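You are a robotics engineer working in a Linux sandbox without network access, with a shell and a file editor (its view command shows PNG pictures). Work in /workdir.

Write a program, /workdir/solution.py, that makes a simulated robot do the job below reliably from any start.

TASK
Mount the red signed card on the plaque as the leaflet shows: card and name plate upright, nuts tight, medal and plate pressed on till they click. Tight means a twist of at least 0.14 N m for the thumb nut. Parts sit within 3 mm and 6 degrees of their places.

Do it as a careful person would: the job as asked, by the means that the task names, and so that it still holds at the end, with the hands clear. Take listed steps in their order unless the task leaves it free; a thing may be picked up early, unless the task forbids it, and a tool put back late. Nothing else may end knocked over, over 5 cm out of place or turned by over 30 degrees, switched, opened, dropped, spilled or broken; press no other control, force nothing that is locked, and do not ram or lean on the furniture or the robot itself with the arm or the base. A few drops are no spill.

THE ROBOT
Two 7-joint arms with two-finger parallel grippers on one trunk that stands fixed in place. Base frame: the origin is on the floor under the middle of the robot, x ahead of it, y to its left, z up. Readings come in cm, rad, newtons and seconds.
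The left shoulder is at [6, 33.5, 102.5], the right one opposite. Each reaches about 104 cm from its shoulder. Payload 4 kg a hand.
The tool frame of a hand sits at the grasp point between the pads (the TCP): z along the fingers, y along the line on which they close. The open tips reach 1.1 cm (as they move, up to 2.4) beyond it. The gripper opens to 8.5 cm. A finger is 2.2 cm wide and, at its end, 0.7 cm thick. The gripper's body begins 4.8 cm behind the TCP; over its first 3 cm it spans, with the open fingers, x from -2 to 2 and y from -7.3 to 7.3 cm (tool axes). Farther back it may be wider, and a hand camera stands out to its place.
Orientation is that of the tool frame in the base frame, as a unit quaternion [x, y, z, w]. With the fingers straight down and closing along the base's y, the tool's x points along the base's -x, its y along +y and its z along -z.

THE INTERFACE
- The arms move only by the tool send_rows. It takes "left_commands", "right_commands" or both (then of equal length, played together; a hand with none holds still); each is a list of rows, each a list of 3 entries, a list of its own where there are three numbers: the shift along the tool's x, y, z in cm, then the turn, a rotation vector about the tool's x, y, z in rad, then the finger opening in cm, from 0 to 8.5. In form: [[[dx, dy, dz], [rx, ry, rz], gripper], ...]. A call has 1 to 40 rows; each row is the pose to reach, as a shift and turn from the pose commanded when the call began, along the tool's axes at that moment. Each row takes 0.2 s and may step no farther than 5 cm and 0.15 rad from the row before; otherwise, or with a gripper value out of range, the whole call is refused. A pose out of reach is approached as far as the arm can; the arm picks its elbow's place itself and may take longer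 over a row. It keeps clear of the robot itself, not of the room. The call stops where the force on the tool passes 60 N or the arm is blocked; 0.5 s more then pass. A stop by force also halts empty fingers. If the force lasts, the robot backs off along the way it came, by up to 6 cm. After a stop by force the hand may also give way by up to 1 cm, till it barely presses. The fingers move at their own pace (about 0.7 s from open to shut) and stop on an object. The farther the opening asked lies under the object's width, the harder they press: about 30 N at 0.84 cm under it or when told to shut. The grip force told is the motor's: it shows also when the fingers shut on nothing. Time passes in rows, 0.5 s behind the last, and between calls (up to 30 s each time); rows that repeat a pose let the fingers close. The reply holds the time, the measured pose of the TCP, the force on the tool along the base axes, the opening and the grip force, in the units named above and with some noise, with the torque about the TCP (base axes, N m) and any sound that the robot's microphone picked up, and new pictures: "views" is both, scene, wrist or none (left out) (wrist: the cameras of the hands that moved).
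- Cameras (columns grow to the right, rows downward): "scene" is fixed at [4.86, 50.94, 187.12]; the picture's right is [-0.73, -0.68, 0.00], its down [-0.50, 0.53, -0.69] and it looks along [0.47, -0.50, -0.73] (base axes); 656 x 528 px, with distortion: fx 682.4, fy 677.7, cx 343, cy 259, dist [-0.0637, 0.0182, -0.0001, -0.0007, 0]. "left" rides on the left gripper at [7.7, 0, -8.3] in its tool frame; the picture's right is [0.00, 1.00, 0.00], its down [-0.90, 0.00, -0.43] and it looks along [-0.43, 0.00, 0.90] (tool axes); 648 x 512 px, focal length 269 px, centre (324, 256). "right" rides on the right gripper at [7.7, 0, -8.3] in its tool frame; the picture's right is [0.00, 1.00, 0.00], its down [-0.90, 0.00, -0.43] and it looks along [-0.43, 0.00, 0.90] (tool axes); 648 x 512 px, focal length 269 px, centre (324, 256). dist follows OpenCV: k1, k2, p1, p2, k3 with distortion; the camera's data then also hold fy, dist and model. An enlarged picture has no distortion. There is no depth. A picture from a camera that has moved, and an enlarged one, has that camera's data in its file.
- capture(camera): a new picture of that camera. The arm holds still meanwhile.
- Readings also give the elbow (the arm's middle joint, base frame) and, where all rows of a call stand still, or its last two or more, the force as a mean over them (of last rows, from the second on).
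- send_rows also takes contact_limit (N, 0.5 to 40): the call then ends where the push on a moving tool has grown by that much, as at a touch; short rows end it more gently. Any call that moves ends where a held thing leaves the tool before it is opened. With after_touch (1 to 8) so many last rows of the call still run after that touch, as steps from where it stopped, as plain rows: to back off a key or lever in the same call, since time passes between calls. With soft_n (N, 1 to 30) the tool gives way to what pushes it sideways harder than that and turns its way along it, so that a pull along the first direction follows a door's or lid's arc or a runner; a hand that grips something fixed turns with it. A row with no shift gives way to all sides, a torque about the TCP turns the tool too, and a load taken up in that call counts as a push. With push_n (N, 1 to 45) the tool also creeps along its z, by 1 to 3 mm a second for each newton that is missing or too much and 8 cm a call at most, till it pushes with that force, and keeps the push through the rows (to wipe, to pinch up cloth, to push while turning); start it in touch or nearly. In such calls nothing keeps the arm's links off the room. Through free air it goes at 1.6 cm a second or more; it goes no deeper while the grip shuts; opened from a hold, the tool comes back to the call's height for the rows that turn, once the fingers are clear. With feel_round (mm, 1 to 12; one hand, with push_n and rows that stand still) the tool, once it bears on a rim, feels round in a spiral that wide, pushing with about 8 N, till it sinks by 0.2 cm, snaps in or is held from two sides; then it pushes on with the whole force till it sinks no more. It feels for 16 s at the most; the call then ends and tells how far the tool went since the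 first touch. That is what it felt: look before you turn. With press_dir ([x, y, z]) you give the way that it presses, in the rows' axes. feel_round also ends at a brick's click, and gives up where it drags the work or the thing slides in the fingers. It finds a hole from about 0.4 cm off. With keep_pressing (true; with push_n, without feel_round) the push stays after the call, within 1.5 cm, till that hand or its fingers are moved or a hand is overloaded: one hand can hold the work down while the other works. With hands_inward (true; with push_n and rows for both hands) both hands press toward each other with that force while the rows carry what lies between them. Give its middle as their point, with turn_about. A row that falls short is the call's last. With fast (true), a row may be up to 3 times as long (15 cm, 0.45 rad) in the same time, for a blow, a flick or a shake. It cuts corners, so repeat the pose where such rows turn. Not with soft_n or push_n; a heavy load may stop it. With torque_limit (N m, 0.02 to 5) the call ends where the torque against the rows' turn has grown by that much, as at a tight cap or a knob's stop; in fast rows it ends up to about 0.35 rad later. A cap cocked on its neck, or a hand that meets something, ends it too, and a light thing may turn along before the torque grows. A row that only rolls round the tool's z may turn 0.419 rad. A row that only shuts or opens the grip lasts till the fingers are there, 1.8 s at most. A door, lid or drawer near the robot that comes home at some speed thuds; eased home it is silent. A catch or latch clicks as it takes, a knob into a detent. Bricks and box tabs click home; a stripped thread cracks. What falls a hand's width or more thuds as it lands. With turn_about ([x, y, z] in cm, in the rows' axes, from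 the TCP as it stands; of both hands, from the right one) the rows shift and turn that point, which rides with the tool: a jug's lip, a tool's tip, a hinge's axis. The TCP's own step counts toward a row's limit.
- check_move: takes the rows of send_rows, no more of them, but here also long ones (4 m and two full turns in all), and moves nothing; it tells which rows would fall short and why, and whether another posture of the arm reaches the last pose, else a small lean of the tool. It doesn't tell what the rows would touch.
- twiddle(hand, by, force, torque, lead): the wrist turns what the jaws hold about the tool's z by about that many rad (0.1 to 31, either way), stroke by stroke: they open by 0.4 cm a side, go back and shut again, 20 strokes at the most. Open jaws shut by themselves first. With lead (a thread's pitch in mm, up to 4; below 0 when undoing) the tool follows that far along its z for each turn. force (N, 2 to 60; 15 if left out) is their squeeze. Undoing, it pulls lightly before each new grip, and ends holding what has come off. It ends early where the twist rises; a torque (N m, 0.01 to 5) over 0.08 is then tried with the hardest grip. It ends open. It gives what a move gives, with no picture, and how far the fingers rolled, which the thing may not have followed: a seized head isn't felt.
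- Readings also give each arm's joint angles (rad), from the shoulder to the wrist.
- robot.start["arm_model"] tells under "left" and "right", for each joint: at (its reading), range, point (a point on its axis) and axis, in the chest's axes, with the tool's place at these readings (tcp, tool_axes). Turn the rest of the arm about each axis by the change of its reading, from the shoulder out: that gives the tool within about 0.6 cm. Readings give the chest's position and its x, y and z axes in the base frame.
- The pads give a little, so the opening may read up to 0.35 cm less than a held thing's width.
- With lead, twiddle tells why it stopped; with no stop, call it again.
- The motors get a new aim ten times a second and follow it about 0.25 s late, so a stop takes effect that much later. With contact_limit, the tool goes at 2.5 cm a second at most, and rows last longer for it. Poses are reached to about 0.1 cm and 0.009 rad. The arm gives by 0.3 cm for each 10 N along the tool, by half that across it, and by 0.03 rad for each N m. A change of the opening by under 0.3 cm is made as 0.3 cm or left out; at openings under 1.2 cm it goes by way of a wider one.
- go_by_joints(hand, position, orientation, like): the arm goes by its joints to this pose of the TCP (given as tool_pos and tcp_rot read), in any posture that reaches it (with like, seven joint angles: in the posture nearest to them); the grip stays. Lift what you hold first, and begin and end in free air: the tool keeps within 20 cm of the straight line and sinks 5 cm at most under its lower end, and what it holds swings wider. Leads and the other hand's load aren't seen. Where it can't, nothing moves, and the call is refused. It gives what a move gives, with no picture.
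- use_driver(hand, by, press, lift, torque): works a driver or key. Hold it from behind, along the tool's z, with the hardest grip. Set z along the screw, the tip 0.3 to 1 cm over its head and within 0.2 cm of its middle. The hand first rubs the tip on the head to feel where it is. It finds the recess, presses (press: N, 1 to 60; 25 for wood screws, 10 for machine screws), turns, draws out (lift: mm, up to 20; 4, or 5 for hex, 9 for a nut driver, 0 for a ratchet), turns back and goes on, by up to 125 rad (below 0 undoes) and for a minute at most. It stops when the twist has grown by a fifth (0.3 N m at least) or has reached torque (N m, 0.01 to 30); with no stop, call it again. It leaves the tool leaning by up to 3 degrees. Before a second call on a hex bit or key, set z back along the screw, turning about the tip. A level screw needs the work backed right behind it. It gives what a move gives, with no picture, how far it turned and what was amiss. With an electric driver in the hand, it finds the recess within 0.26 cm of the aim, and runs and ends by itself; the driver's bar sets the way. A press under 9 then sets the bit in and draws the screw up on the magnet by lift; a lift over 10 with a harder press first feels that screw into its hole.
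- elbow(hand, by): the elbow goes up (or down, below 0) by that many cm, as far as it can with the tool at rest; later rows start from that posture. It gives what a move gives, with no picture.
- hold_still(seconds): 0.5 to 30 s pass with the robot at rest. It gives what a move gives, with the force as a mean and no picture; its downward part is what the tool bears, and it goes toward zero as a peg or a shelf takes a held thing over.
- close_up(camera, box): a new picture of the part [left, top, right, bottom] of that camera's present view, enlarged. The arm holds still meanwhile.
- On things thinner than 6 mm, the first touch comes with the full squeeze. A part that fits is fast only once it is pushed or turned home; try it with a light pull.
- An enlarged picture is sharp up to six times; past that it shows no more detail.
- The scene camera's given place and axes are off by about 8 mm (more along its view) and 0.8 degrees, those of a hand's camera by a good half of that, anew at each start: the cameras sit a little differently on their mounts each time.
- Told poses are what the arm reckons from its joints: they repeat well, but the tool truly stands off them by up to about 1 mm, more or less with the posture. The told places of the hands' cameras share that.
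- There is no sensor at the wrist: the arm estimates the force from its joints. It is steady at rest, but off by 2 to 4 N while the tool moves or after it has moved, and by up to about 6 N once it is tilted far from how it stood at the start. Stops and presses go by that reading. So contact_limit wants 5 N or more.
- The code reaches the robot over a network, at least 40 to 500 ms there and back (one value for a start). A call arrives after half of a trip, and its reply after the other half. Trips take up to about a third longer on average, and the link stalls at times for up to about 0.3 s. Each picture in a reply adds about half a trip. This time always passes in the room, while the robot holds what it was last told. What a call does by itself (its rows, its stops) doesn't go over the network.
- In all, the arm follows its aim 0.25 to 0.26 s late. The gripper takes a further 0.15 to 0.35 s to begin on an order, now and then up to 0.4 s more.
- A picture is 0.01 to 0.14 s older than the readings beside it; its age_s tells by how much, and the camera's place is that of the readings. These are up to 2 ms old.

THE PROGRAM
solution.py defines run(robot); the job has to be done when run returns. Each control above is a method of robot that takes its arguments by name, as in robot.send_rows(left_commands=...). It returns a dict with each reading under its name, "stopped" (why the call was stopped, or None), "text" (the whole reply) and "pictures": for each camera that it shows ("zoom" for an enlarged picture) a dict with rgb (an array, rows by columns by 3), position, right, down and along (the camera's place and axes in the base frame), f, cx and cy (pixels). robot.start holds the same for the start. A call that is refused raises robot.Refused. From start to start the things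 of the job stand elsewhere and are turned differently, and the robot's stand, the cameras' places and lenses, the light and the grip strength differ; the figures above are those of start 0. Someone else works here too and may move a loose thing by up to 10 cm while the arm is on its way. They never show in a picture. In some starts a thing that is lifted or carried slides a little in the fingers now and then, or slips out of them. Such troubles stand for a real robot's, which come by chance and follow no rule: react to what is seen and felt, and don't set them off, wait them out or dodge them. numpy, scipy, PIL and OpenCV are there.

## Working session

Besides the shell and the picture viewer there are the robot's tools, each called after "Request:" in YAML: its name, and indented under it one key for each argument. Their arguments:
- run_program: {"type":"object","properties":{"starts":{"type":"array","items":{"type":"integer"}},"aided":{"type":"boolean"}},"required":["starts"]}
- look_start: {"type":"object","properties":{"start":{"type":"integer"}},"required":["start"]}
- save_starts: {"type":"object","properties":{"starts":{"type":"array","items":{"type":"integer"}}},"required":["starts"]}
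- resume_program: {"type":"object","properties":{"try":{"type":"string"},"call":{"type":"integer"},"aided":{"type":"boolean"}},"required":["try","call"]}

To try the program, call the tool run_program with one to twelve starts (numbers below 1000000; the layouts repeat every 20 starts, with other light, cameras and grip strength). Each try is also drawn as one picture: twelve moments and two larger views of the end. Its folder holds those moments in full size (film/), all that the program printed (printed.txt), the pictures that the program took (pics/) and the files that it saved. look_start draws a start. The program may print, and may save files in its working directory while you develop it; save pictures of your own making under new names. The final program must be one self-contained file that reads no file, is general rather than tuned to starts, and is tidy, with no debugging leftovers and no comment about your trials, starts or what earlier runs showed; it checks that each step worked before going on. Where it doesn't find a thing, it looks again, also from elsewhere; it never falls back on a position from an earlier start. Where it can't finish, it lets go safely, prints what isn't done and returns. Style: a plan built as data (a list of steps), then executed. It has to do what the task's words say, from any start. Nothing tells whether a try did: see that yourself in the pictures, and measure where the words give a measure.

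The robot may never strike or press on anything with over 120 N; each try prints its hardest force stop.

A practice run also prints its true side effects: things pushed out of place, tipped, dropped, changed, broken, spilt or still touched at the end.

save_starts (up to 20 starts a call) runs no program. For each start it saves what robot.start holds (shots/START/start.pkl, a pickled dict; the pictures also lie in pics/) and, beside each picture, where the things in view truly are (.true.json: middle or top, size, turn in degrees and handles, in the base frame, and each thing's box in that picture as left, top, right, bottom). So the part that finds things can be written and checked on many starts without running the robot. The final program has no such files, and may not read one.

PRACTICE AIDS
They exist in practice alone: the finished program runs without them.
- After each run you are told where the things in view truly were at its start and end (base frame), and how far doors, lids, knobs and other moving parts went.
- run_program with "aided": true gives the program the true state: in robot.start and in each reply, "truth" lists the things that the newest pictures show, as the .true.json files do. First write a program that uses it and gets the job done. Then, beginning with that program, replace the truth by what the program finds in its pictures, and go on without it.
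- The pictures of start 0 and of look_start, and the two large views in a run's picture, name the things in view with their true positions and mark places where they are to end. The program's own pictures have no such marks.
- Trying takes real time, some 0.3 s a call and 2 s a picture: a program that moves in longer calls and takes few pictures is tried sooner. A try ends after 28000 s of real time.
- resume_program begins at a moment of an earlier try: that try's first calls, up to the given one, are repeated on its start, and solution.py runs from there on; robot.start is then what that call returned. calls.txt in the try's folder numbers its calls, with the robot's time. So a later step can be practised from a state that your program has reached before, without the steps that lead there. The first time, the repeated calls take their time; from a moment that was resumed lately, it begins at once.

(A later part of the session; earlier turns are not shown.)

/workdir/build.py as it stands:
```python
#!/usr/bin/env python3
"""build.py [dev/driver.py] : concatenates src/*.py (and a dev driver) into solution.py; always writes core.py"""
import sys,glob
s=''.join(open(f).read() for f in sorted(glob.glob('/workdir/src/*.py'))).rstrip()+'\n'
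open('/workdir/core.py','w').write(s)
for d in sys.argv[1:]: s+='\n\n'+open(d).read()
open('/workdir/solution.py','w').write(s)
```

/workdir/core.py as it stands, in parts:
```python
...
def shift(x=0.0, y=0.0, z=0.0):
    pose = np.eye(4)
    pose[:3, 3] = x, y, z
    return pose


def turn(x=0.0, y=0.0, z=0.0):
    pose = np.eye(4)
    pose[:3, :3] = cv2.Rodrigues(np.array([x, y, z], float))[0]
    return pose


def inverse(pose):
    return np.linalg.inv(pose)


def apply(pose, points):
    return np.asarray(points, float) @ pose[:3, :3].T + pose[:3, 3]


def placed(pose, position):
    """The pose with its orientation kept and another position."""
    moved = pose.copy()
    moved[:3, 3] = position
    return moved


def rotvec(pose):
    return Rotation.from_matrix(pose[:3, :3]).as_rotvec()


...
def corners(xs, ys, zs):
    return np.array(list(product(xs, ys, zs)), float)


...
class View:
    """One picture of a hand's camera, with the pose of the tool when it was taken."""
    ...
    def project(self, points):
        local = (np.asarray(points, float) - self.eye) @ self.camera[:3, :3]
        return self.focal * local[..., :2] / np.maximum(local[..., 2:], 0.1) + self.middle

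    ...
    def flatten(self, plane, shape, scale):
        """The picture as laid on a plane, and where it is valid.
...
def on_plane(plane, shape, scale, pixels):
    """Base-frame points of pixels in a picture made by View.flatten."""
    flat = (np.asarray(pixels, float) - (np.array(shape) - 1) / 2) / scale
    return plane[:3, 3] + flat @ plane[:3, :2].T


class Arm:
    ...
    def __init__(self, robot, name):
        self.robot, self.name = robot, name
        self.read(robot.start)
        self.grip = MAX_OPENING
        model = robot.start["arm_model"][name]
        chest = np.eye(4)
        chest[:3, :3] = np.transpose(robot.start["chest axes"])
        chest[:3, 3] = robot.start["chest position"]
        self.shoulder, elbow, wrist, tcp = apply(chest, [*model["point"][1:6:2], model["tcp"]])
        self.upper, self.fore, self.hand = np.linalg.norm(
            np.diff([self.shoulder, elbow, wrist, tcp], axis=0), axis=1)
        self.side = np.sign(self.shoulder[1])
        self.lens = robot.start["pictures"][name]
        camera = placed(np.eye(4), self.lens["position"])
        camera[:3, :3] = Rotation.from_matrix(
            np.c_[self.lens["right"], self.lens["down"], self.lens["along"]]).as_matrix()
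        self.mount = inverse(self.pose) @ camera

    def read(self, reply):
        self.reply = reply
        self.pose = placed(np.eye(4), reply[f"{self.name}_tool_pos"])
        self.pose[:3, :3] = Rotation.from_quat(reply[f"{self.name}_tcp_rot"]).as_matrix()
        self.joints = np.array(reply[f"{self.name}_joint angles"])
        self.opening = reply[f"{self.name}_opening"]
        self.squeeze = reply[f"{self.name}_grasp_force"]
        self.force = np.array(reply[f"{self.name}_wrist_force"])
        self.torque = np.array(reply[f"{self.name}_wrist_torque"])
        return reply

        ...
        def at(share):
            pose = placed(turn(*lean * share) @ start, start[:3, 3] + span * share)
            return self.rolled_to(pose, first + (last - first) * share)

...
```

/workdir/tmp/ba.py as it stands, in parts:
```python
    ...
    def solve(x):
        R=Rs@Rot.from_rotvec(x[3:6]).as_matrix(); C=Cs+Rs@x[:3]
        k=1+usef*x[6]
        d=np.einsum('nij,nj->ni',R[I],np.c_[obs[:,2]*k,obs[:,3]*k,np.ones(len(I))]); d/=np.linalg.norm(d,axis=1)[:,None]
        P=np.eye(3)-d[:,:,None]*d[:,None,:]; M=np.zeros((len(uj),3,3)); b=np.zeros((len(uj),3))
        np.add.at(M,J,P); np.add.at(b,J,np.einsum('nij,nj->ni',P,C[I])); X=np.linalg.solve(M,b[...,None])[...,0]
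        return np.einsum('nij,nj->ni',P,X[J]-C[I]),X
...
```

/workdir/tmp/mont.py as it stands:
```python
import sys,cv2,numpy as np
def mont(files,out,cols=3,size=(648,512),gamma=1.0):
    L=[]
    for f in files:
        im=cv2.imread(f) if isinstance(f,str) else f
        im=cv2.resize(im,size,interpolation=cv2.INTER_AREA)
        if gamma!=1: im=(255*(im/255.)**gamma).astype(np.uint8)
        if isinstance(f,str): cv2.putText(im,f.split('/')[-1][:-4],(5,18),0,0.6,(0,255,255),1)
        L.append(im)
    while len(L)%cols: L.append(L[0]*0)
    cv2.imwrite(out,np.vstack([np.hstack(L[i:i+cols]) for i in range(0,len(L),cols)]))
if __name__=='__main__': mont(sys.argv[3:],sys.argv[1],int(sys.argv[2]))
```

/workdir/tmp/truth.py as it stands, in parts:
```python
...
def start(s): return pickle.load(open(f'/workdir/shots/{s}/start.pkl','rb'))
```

View /workdir/tmp/a.png

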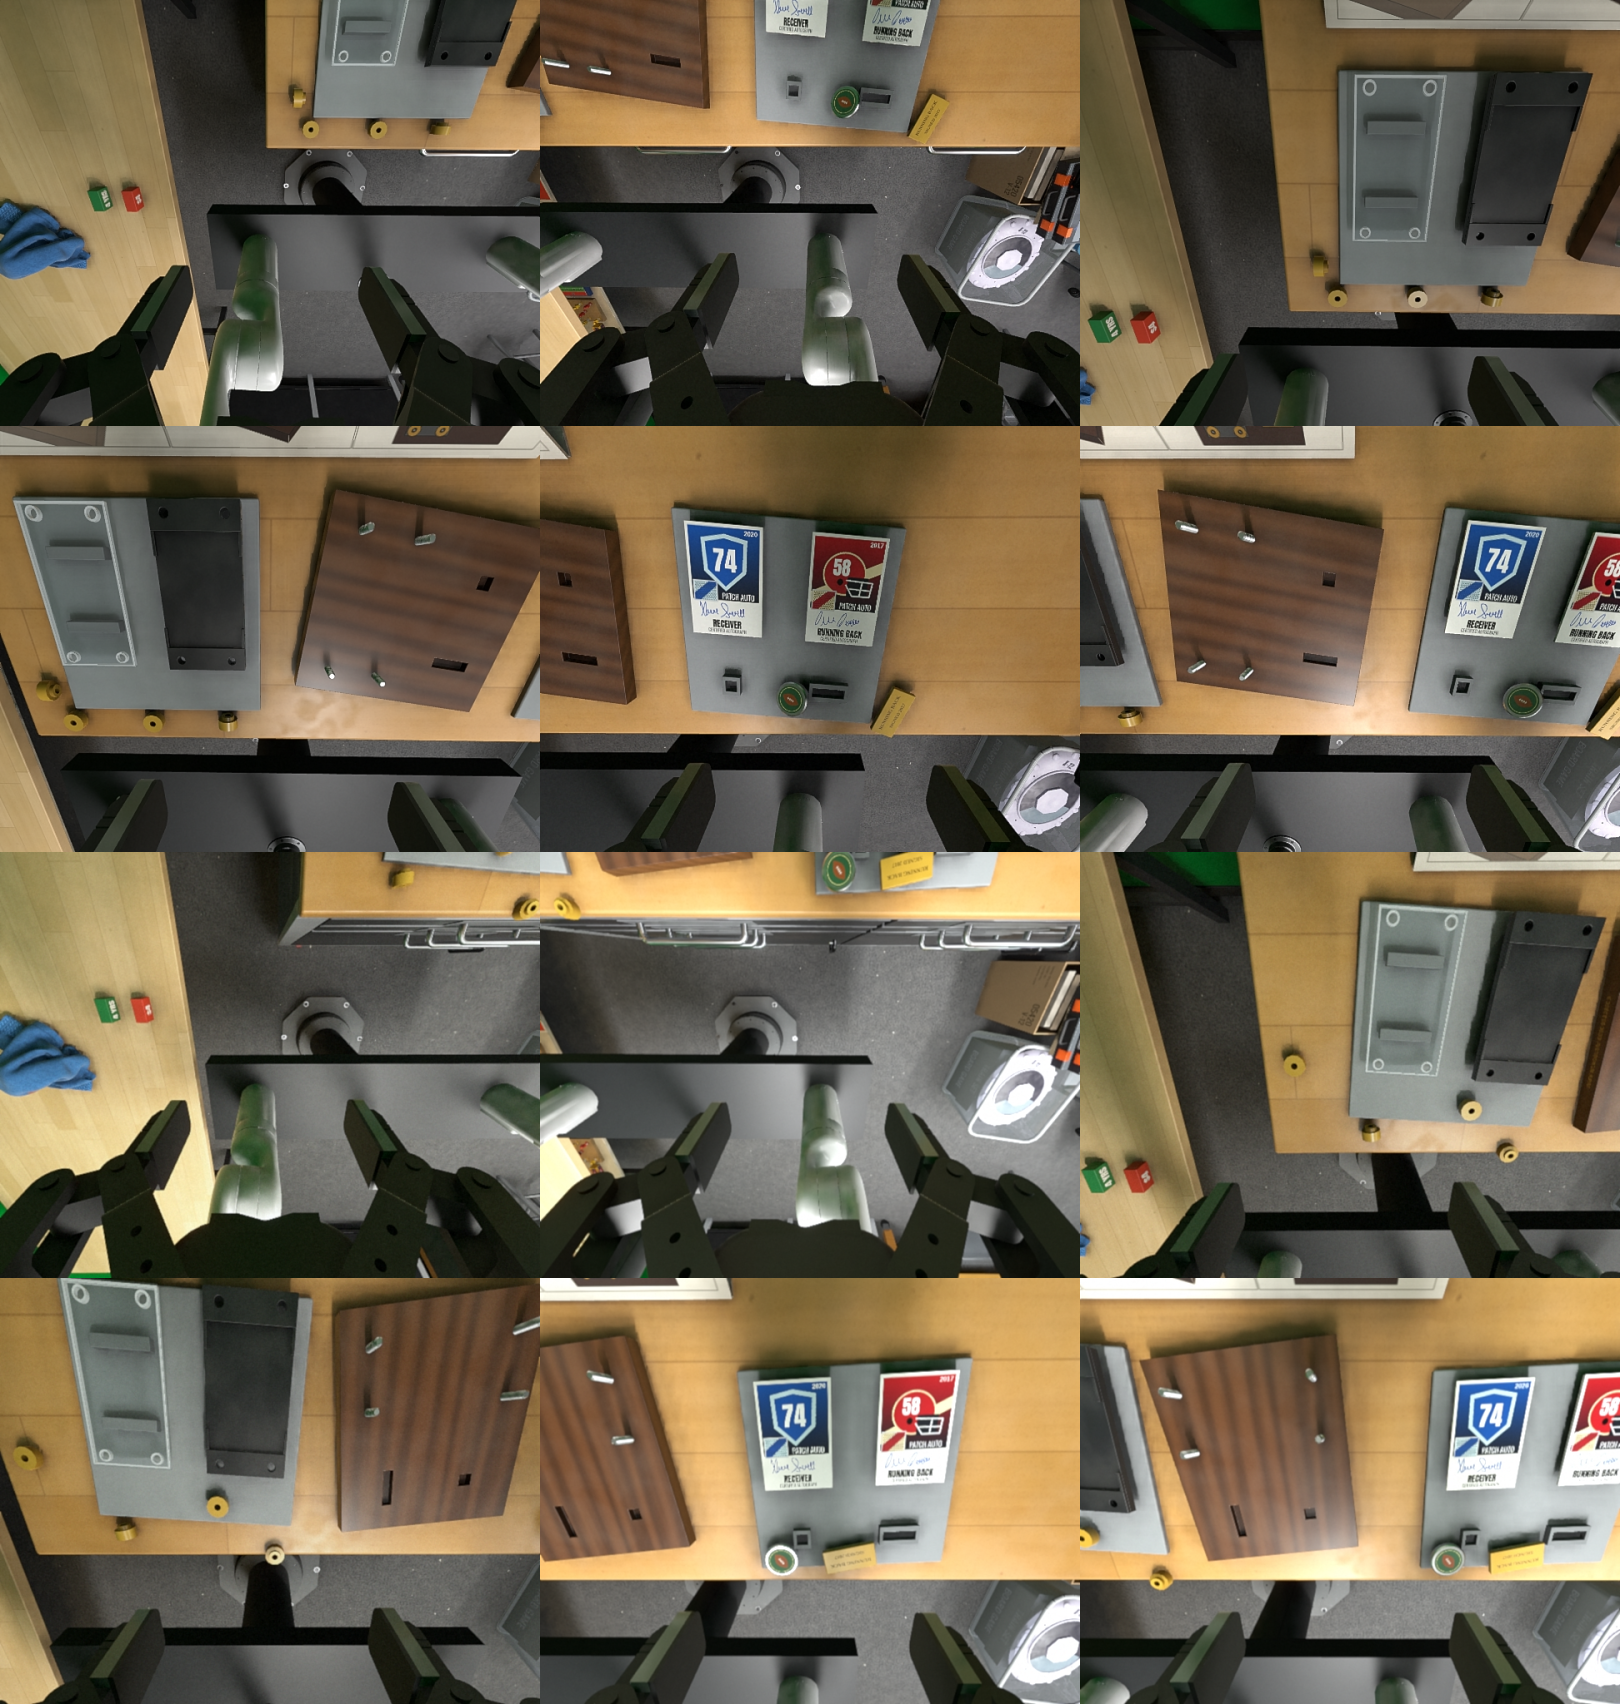

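```bash
cd /workdir && python3 -c "
import pickle,numpy as np,cv2,sys
sys.path.insert(0,'tmp')
from mont import mont
L=[]
for s in (22,23,30,37):
    for e in pickle.load(open(f'data/c{s}.pkl','rb')):
        if e['tag'][0]=='thumb nut': L.append(e['pic']['rgb'][...,::-1].copy()); print(s,e['tag'],e['pic']['rgb'].shape)
mont(L,'tmp/a.png',8,(243,192))
"
```

```text
22 ('thumb nut', (np.float64(38.2), np.float64(16.6), np.float64(93.7))) (512, 648, 3)
22 ('thumb nut', (np.float64(38.2), np.float64(16.6), np.float64(93.7))) (512, 648, 3)
22 ('thumb nut', (np.float64(38.2), np.float64(25.2), np.float64(93.7))) (512, 648, 3)
22 ('thumb nut', (np.float64(38.2), np.float64(25.2), np.float64(93.7))) (512, 648, 3)
22 ('thumb nut', (np.float64(38.4), np.float64(8.5), np.float64(94.0))) (512, 648, 3)
22 ('thumb nut', (np.float64(38.4), np.float64(8.5), np.float64(94.0))) (512, 648, 3)
22 ('thumb nut', (np.float64(41.8), np.float64(26.9), np.float64(94.0))) (512, 648, 3)
22 ('thumb nut', (np.float64(41.8), np.float64(26.9), np.float64(94.0))) (512, 648, 3)
23 ('thumb nut', (np.float64(46.0), np.float64(-1.0), np.float64(93.7))) (512, 648, 3)
23 ('thumb nut', (np.float64(46.0), np.float64(-1.0), np.float64(93.7))) (512, 648, 3)
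23 ('thumb nut', (np.float64(48.8), np.float64(14.8), np.float64(94.0))) (512, 648, 3)
23 ('thumb nut', (np.float64(48.8), np.float64(14.8), np.float64(94.0))) (512, 648, 3)
23 ('thumb nut', (np.float64(51.7), np.float64(4.7), np.float64(94.5))) (512, 648, 3)
23 ('thumb nut', (np.float64(51.7), np.float64(4.7), np.float64(94.5))) (512, 648, 3)
23 ('thumb nut', (np.float64(56.2), np.float64(22.5), np.float64(93.7))) (512, 648, 3)
23 ('thumb nut', (np.float64(56.2), np.float64(22.5), np.float64(93.7))) (512, 648, 3)
30 ('thumb nut', (np.float64(42.6), np.float64(31.4), np.float64(94.0))) (512, 648, 3)
30 ('thumb nut', (np.float64(42.6), np.float64(31.4), np.float64(94.0))) (512, 648, 3)
30 ('thumb nut', (np.float64(46.3), np.float64(25.7), np.float64(94.5))) (512, 648, 3)
30 ('thumb nut', (np.float64(46.3), np.float64(25.7), np.float64(94.5))) (512, 648, 3)
30 ('thumb nut', (np.float64(46.6), np.float64(20.7), np.float64(94.5))) (512, 648, 3)
30 ('thumb nut', (np.float64(46.6), np.float64(20.7), np.float64(94.5))) (512, 648, 3)
30 ('thumb nut', (np.float64(63.6), np.float64(41.8), np.float64(93.7))) (512, 648, 3)
30 ('thumb nut', (np.float64(63.6), np.float64(41.8), np.float64(93.7))) (512, 648, 3)
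37 ('thumb nut', (np.float64(30.0), np.float64(26.8), np.float64(94.5))) (512, 648, 3)
37 ('thumb nut', (np.float64(30.0), np.float64(26.8), np.float64(94.5))) (512, 648, 3)
37 ('thumb nut', (np.float64(30.2), np.float64(31.8), np.float64(94.5))) (512, 648, 3)
37 ('thumb nut', (np.float64(30.2), np.float64(31.8), np.float64(94.5))) (512, 648, 3)
37 ('thumb nut', (np.float64(36.4), np.float64(36.7), np.float64(93.7))) (512, 648, 3)
37 ('thumb nut', (np.float64(36.4), np.float64(36.7), np.float64(93.7))) (512, 648, 3)
37 ('thumb nut', (np.float64(55.3), np.float64(31.0), np.float64(93.7))) (512, 648, 3)
37 ('thumb nut', (np.float64(55.3), np.float64(31.0), np.float64(93.7))) (512, 648, 3)
```

View /workdir/tmp/a.png

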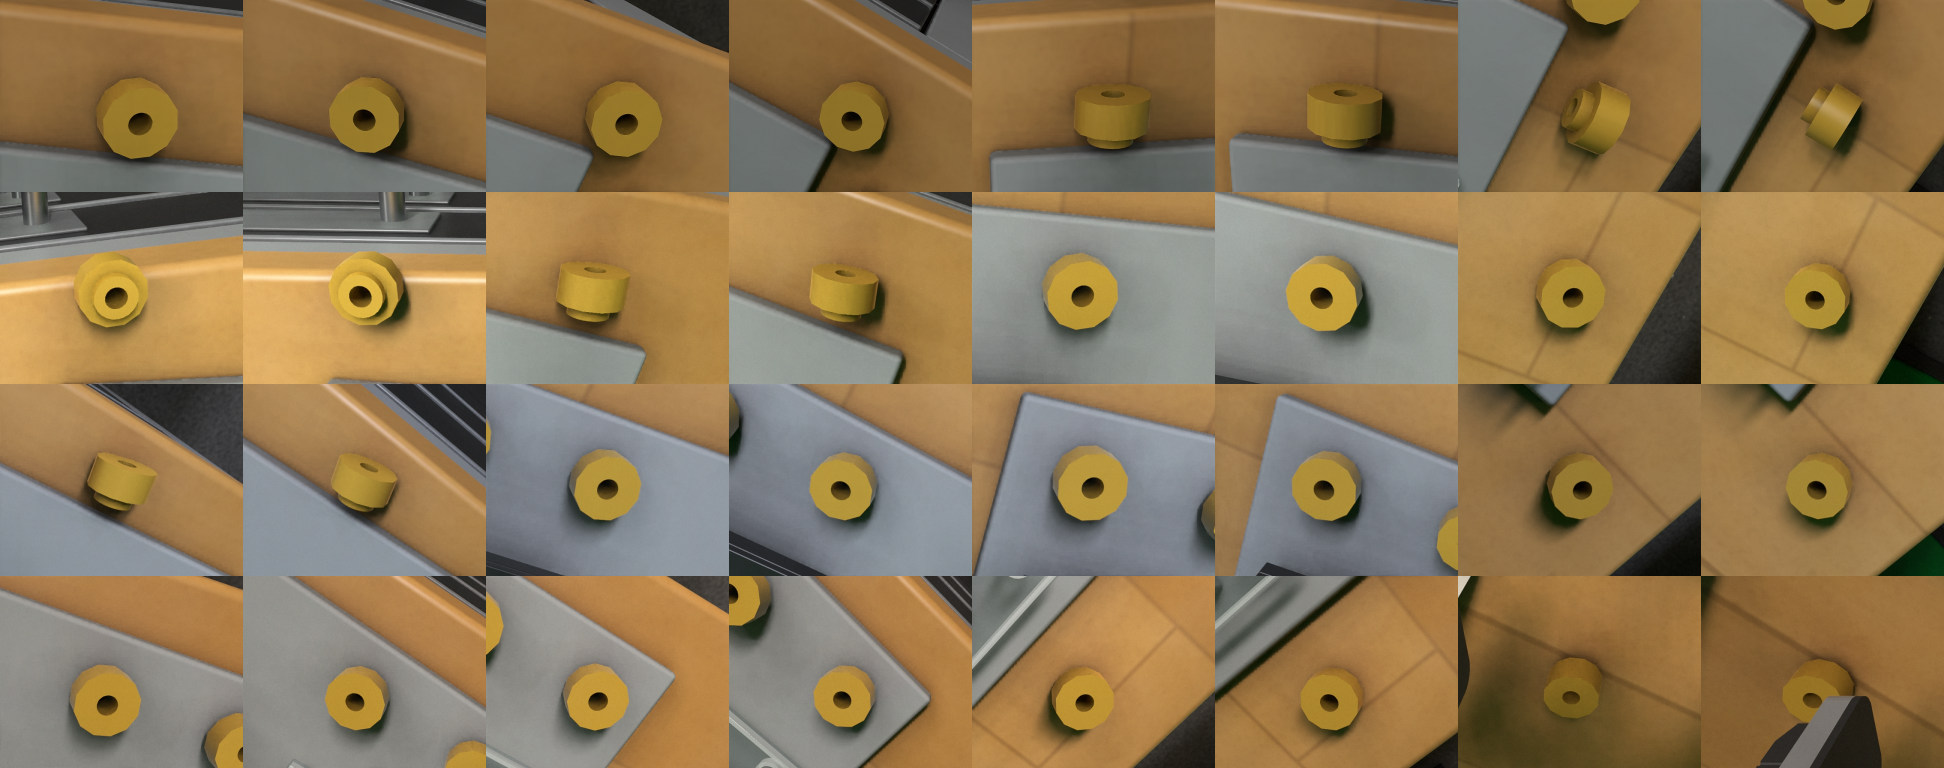

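```bash
cd /workdir
python3 -c "
import pickle,numpy as np,cv2,sys
sys.path.insert(0,'tmp')
from mont import mont
L=[]
for n in ('football medal','name plate'):
  for s in (22,23,30,37):
    for e in pickle.load(open(f'data/c{s}.pkl','rb')):
        if e['tag'][0]==n: L.append(e['pic']['rgb'][...,::-1].copy())
mont(L,'tmp/a.png',4,(432,341))
"
```

```text
(no output)
```

View /workdir/tmp/a.png

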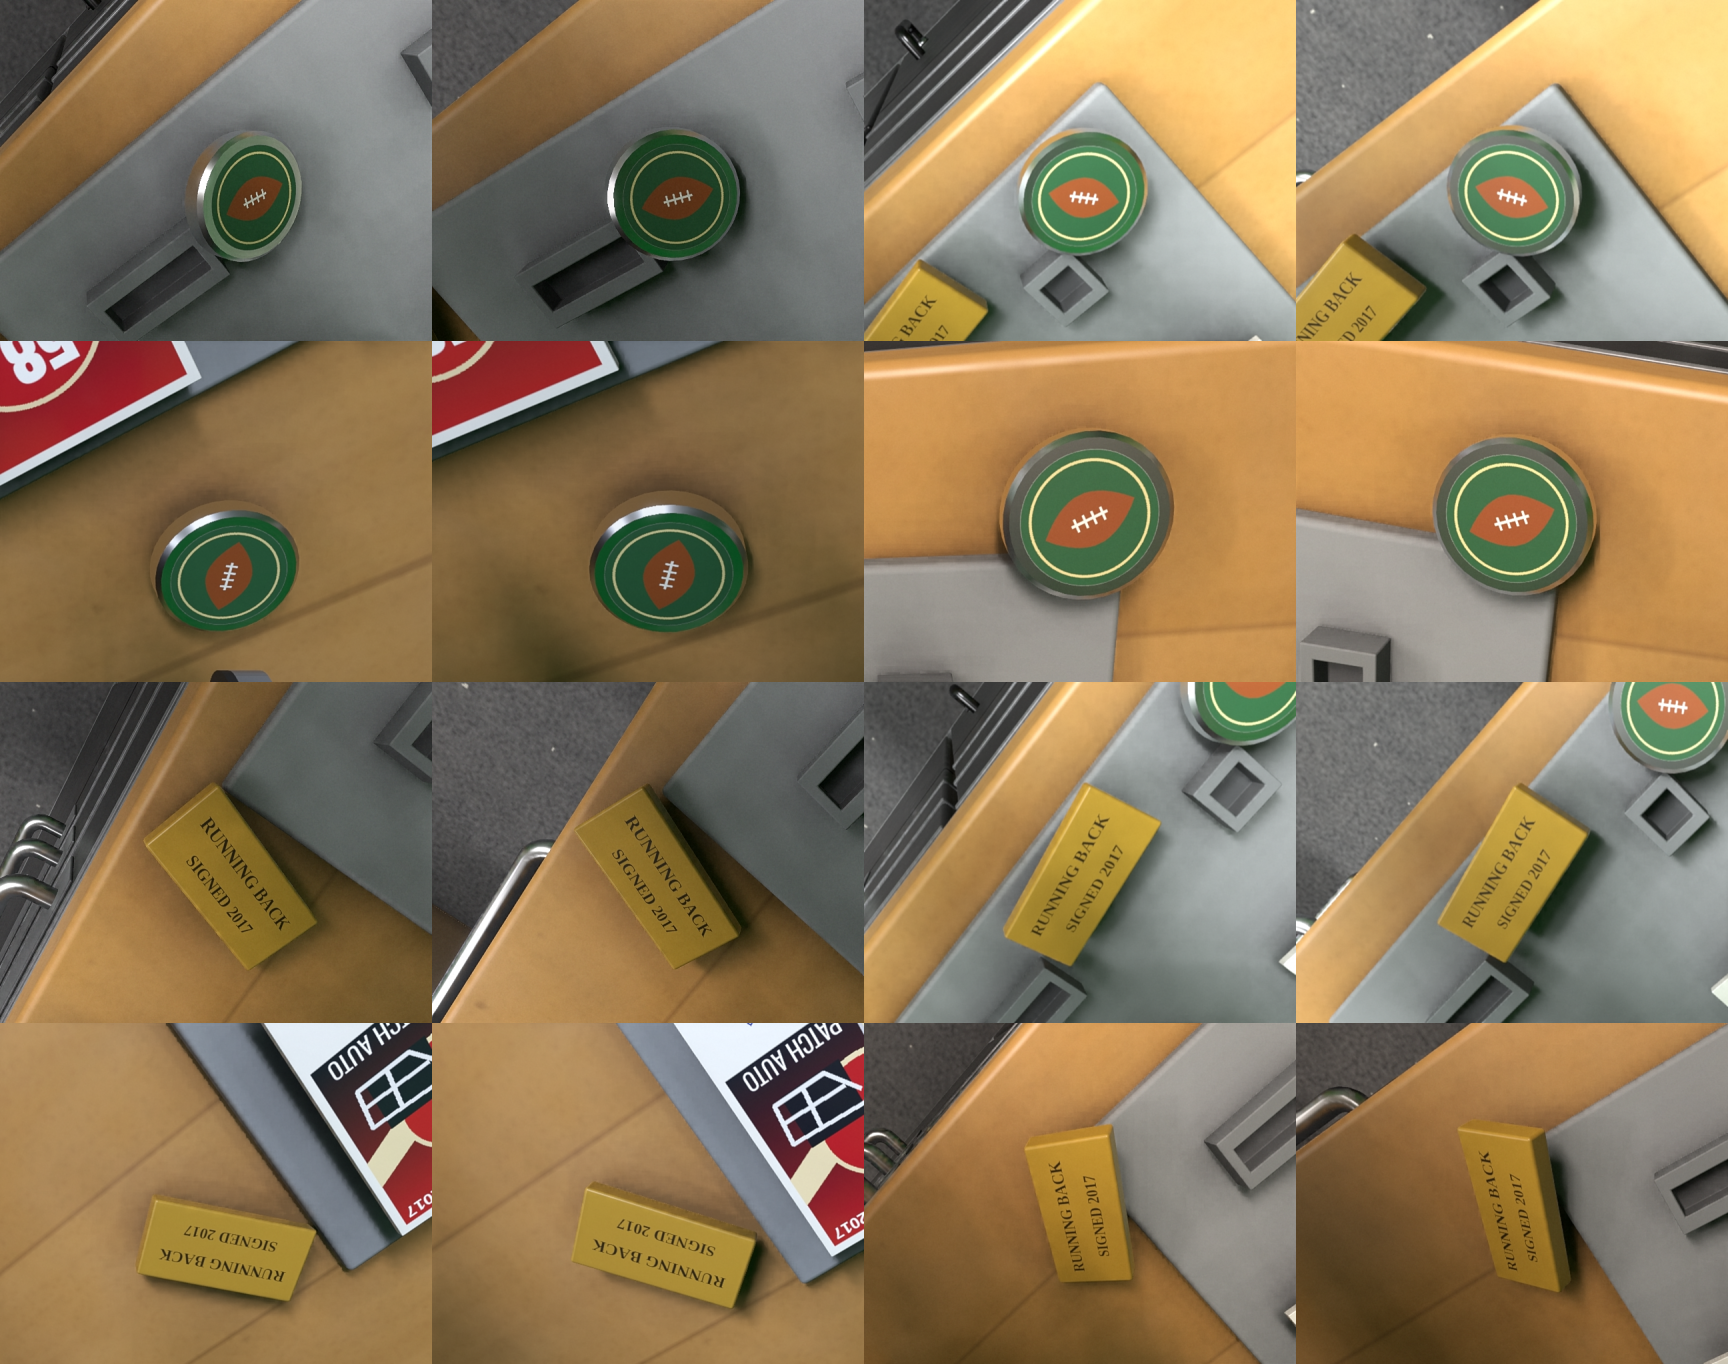

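```bash
cd /workdir && cat > src/30_calib.py <<'EOF'
# ---------------------------------------------------------------------------------------------
# Where the camera sits on the hand
# ---------------------------------------------------------------------------------------------

def nudge(change):
    """Pose made of a shift (first three numbers) and a turn (last three)."""
    return shift(*change[:3]) @ turn(*change[3:6])


def track_marks(views, plane, shape=(560, 560), scale=28):
    """Corners of the first view followed through the others: view numbers, mark numbers, pixels."""
    flats = []
    for view in views:
        image, valid = view.flatten(plane, shape, scale)
        grey = np.log(image.mean(2, dtype=np.float32) + 20)
        detail = np.clip(128 + 160 * (grey - cv2.GaussianBlur(grey, (0, 0), 14)), 0, 255)
        flats.append((detail.astype(np.uint8), cv2.erode(valid.astype(np.uint8), np.ones((21, 21)))))
    marks = cv2.goodFeaturesToTrack(flats[0][0], 200, 0.02, 12, mask=flats[0][1], blockSize=7)
    tracks = []
    for number, (view, (detail, valid)) in enumerate(zip(views, flats) if marks is not None else ()):
        there, found, _ = cv2.calcOpticalFlowPyrLK(flats[0][0], detail, marks, None, winSize=(19, 19), maxLevel=4)
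        back = cv2.calcOpticalFlowPyrLK(detail, flats[0][0], there, None, winSize=(19, 19), maxLevel=4)[0]
        index = np.clip(there[:, 0], 0, np.array(shape) - 1).astype(int)
        good = (found[:, 0] > 0) & (valid[index[:, 1], index[:, 0]] > 0)
        good &= np.linalg.norm(back - marks, axis=2)[:, 0] < 0.3
        pixels = view.project(on_plane(plane, shape, scale, there[good, 0]))
        tracks += [(number, mark, *pixel) for mark, pixel in zip(np.flatnonzero(good), pixels)]
    tracks = np.reshape(tracks, (-1, 4))
    seen = np.bincount(tracks[:, 1].astype(int), minlength=1)
    tracks = tracks[seen[tracks[:, 1].astype(int)] >= 4]
    return tracks[:, 0].astype(int), np.unique(tracks[:, 1], return_inverse=True)[1], tracks[:, 2:]


def mount_correction(views, plane):
    """The change of the camera's mount that makes the views' rays meet; None if they do not."""
    number, mark, pixels = track_marks(views, plane)
    if np.bincount(number, minlength=len(views)).min() < 10:
        return None
    cameras = np.array([view.camera for view in views])
    sights = np.array([views[n].rays(pixel) @ cameras[n, :3, :3] for n, pixel in zip(number, pixels)])

    def misses(change):
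        moved = (cameras @ nudge(change))[number]
        rays = np.einsum("nij,nj->ni", moved[:, :3, :3], sights)
        across = np.eye(3) - rays[:, :, None] * rays[:, None, :]
        normal, pull = np.zeros((mark.max() + 1, 3, 3)), np.zeros((mark.max() + 1, 3, 1))
        np.add.at(normal, mark, across * trust[:, None, None])
        np.add.at(pull, mark, across @ moved[:, :3, 3:] * trust[:, None, None])
        return (across @ (np.linalg.solve(normal + 1e-9 * np.eye(3), pull)[mark] - moved[:, :3, 3:]))[..., 0]

    change, trust = np.zeros(6), np.ones(len(mark))
    for slack in (0.2, 0.05, 0.02, 0.015):
        change = least_squares(lambda x: (misses(x) * np.sqrt(trust)[:, None]).ravel(), change,
                               x_scale=[1, 1, 1, 0.05, 0.05, 0.05]).x
        miss = np.linalg.norm(misses(change), axis=1)
        trust = 1 / (1 + (miss / slack) ** 2) ** 2
    agree = all(np.median(miss[number == n]) < 0.04 for n in range(len(views)))
    return nudge(change) if agree and np.linalg.norm(change[:3]) < 2.0 else None


EOF
./build.py && cat > tmp/cal.py <<'EOF'
import sys,pickle,time; sys.path.insert(0,'/workdir')
import core; from core import *
np.set_printoptions(precision=3,suppress=True,linewidth=150)
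def V(e,mount=None): return View(e['pic'],e['tool'],e['mount'] if mount is None else mount,e['opening'])
def calib(L,h,sel=None):
    vs=[V(e) for e in L if e['tag']=='cal' and e['hand']==h]
    vs=[vs[i] for i in (sel or [1,0,2,3,4,5,6,7])]
    return mount_correction(vs,shift(vs[0].eye[0],vs[0].eye[1],95)),vs
if __name__=='__main__':
  for s in (22,23,30,37):
    L=pickle.load(open(f'/workdir/data/c{s}.pkl','rb'))
    for h in('left','right'):
        if (s,h)==(30,'right'): continue
        for sel in (None,[1,0,2,3,5,7],[1,0,2,4,6,7],[1,0,3,6,7]):
            t=time.time(); c,vs=calib(L,h,sel)
            n,_,_=track_marks(vs,shift(vs[0].eye[0],vs[0].eye[1],95))
            if c is None: print(s,h,None,np.bincount(n)); continue
            m=inverse(vs[0].tool)@vs[0].camera
            tip=np.array([0,0,2.4]); e=apply(m@inverse(c)@inverse(m),tip)-tip
            print(s,h,c[:3,3],rotvec(c)*57.3,'tip',e,np.bincount(n),round(time.time()-t,1))
EOF
python3 tmp/cal.py
```

```text
22 left None [49 45 35 44 46  9 20 30]
22 left None [36 36 34 35  8 24]
22 left None [39 38 34 38 20 27]
22 left [-0.222 -0.493  0.557] [-0.334 -0.217 -0.568] tip [-0.148  0.241 -0.671] [32 32 31 19 24] 0.5
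22 right [-0.339 -0.079  0.049] [-0.235 -0.637 -0.22 ] tip [-0.006  0.474 -0.052] [143 132 132 142 140 135  98 133] 0.7
22 right [-0.375 -0.067  0.054] [-0.202 -0.566 -0.171] tip [ 0.001  0.497 -0.055] [143 132 132 142 135 133] 0.6
22 right [-0.317 -0.078  0.042] [-0.24  -0.693 -0.228] tip [-0.007  0.465 -0.045] [138 132 132 135  98 128] 0.6
22 right [-0.382 -0.126  0.083] [-0.326 -0.557 -0.126] tip [-0.016  0.503 -0.09 ] [125 121 125  98 125] 0.5
23 left [ 0.289  0.217 -0.401] [ 0.164 -0.149  0.093] tip [-0.009 -0.251  0.434] [86 72 82 76 60 33 21 54] 0.9
23 left [ 0.256  0.219 -0.418] [ 0.145 -0.036  0.072] tip [-0.011 -0.245  0.453] [76 65 75 71 33 53] 0.6
23 left [ 0.305  0.227 -0.391] [ 0.199 -0.269  0.27 ] tip [-0.004 -0.233  0.424] [66 62 64 54 21 48] 0.6
23 left [ 0.219  0.221 -0.44 ] [ 0.132  0.148 -0.042] tip [-0.015 -0.255  0.474] [40 39 39 20 40] 0.5
23 right [ 0.22   0.212 -0.254] [ 0.242 -0.262 -0.319] tip [ 0.036 -0.17   0.289] [150 131 137 143 145 144  99 127] 0.8
23 right [ 0.221  0.202 -0.274] [ 0.189 -0.276 -0.297] tip [ 0.029 -0.168  0.31 ] [146 131 134 140 143 126] 0.6
23 right [ 0.204  0.194 -0.242] [ 0.213 -0.25  -0.238] tip [ 0.03  -0.155  0.274] [140 130 133 136  99 121] 0.7
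23 right [ 0.169  0.175 -0.372] [ 0.034 -0.041 -0.413] tip [-0.008 -0.174  0.407] [127 118 127  98 118] 0.5
30 left [0.149 0.082 0.096] [-0.33  -0.178  0.085] tip [ 0.176 -0.106 -0.007] [65 43 60 64 60 26 22 42] 0.7
30 left [0.147 0.1   0.08 ] [-0.325 -0.19   0.139] tip [ 0.185 -0.098  0.014] [53 39 53 53 25 41] 0.5
30 left [0.161 0.133 0.112] [-0.169 -0.234  0.122] tip [ 0.199 -0.103 -0.021] [51 41 48 49 22 40] 0.5
30 left [0.233 0.025 0.092] [-0.467 -0.342 -0.127] tip [ 0.149 -0.161 -0.008] [38 34 38 22 33] 0.4
37 left None [35 29 32 32 32 12 16 29]
37 left [ 0.448 -0.522 -0.586] [-0.207 -0.435  0.   ] tip [-0.683 -0.345  0.338] [29 28 27 29 12 27] 0.5
37 left [ 0.405 -0.405 -0.573] [ 0.086 -0.176 -0.32 ] tip [-0.626 -0.379  0.334] [33 29 30 30 16 29] 0.5
37 left None [29 28 29 15 27]
37 right [ 0.06   0.422 -0.251] [ 0.166 -0.645 -0.162] tip [0.241 0.085 0.386] [148 128 137 146 138 143 101 140] 0.8
37 right [ 0.029  0.452 -0.238] [ 0.258 -0.574 -0.127] tip [0.256 0.1   0.375] [146 128 136 144 142 140] 0.5
37 right [ 0.058  0.405 -0.232] [ 0.155 -0.646 -0.133] tip [0.236 0.087 0.363] [140 127 133 135  99 135] 0.6
37 right [-0.001  0.46  -0.284] [ 0.233 -0.465 -0.141] tip [0.248 0.105 0.423] [125 121 125  99 125] 0.5
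```

```bash
cd /workdir && cat > tmp/handm.py <<'EOF'
import sys; sys.path.insert(0,'/workdir'); sys.path.insert(0,'/workdir/tmp')
from core import *; from truth import *; from mont import mont
L=[]
boxes=[((6.0,9.2),(-2.2,2.2),(-11.2,-7.6)),((0,8.0),(-4.5,4.5),(-21,-15.5)),((-4.3,4.3),(-4.3,4.3),(-28,-7.8))]
for s in range(20):
    st=start(s); p=st['pictures']['scene']
    for h in('left','right'):
        T=placed(np.eye(4),st[h+'_tool_pos']); T[:3,:3]=Rotation.from_quat(st[h+'_tcp_rot']).as_matrix()
        R=np.array([p['right'],p['down'],p['along']]); K=np.array([[p['f'],0,p['cx']],[0,p.get('fy',p['f']),p['cy']],[0,0,1]])
        pr=lambda X:cv2.projectPoints((apply(T,X)-p['position'])@R.T,np.zeros(3),np.zeros(3),K,np.array(p.get('dist',[0]*5),float))[0][:,0]
        c=pr(np.array([[2,0,-9.]]))[0]
        if not(100<c[0]<556 and 100<c[1]<428): continue
        x0,y0=int(c[0]-100),int(c[1]-100); im=cv2.resize(p['rgb'][y0:y0+200,x0:x0+200,::-1],None,fx=3,fy=3,interpolation=cv2.INTER_CUBIC)
        im=(255*(im/255.)**0.6).astype(np.uint8)
        for H in [corners(*b) for b in boxes[:2]]:
            q=((pr(H)-[x0,y0])*3).astype(np.int32); cv2.polylines(im,[cv2.convexHull(q)],True,(0,0,255),1)
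        cv2.putText(im,f'{s}{h}',(5,20),0,.7,(0,255,255),2); L.append(im)
print(len(L)); mont(L[:12],'/workdir/tmp/a.png',4,(450,450))
EOF
python3 tmp/handm.py
```

```text
20
```

View /workdir/tmp/a.png

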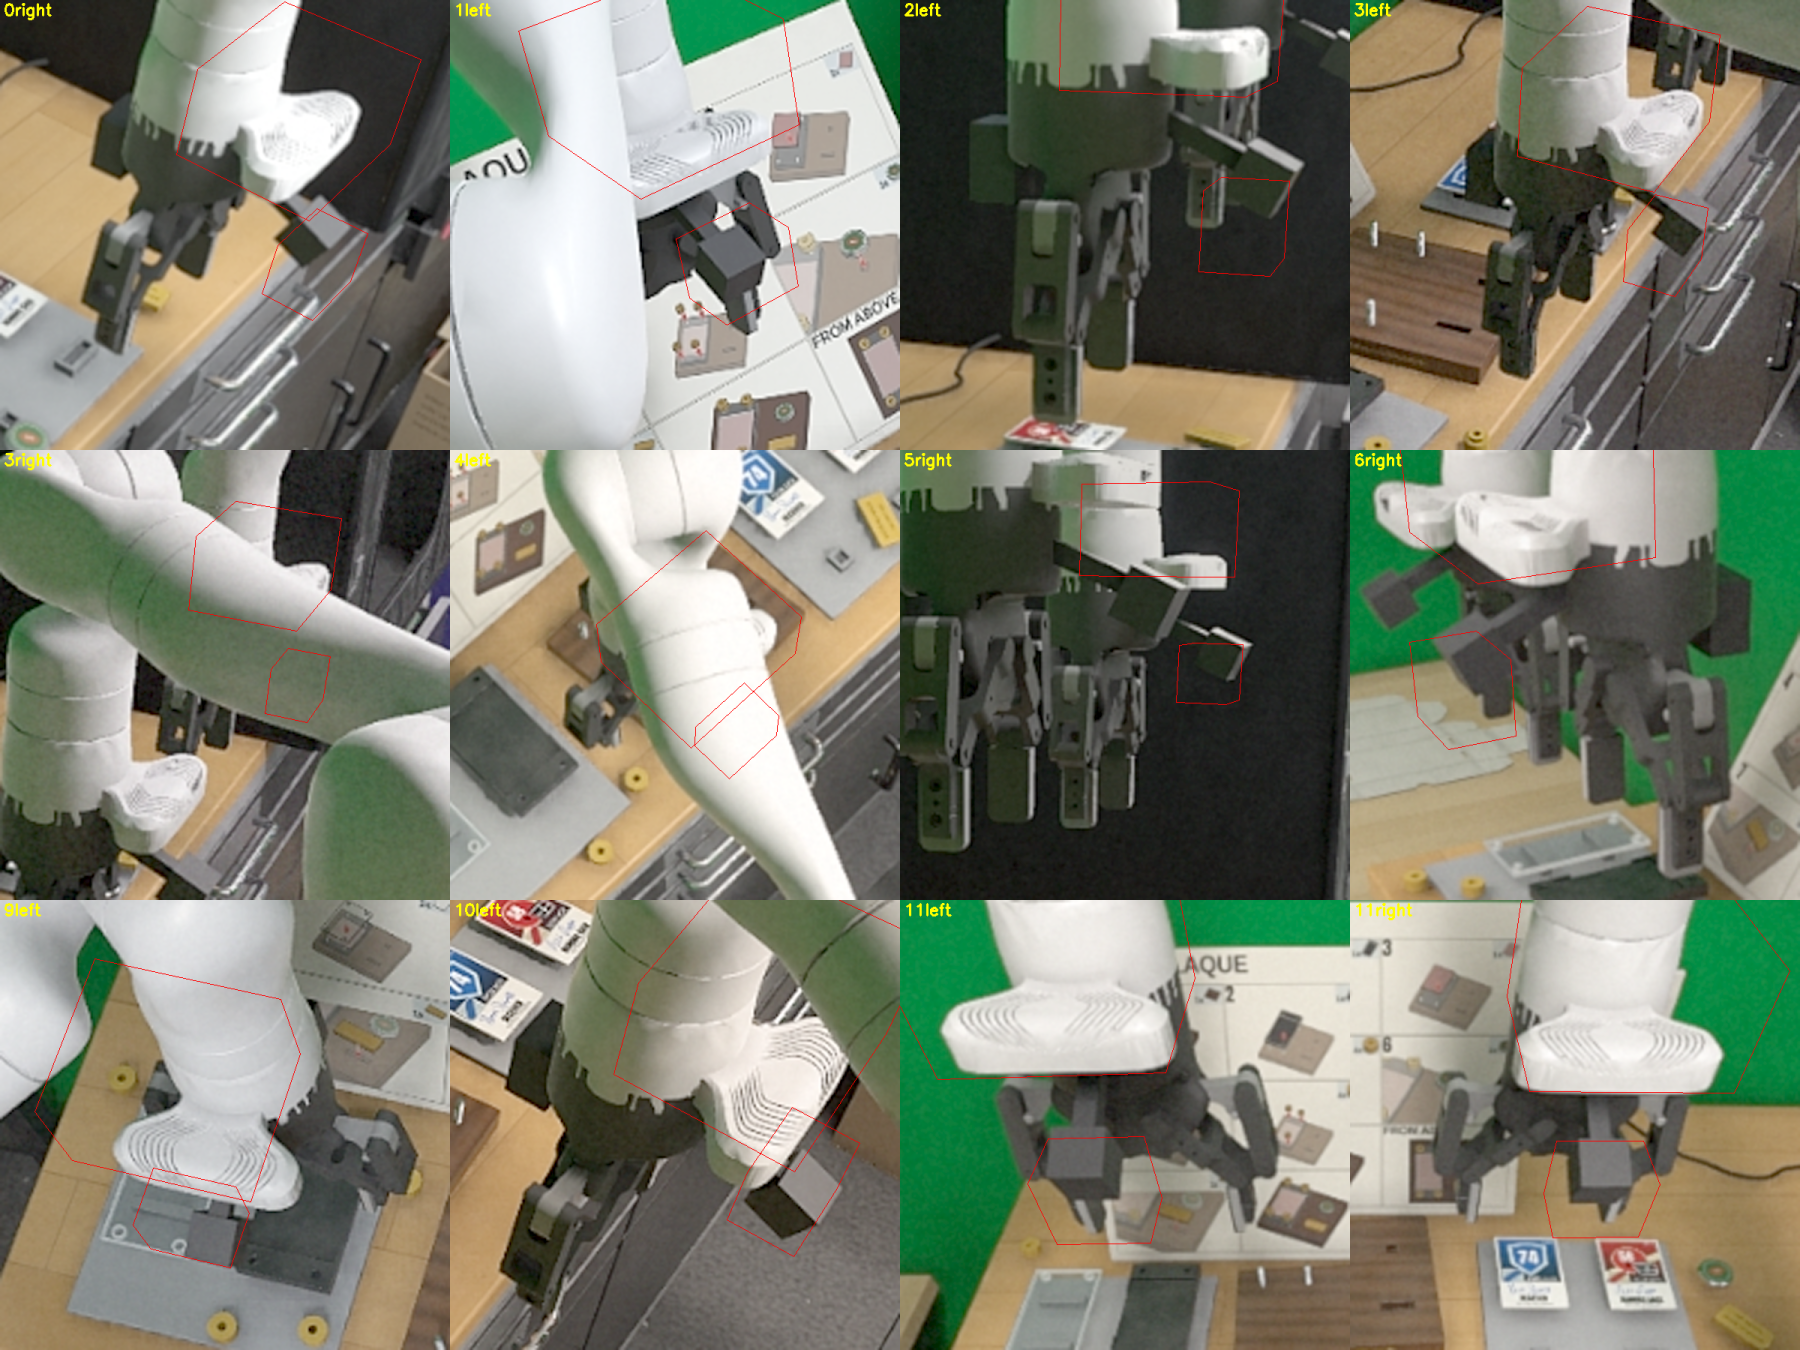

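```bash
cd /workdir
python3 -c "
import pickle,numpy as np,cv2,sys
sys.path.insert(0,'tmp')
from mont import mont
L=[]
for n in ('acrylic cover','card bed','walnut plaque'):
  for s,k in ((22,0),(23,1),(37,0)):
    L.append([e['pic']['rgb'][...,::-1].copy() for e in pickle.load(open(f'data/c{s}.pkl','rb')) if e['tag'][0]==n][k])
mont(L,'tmp/a.png',3,(648,512),0.8)
"
```

```text
(no output)
```

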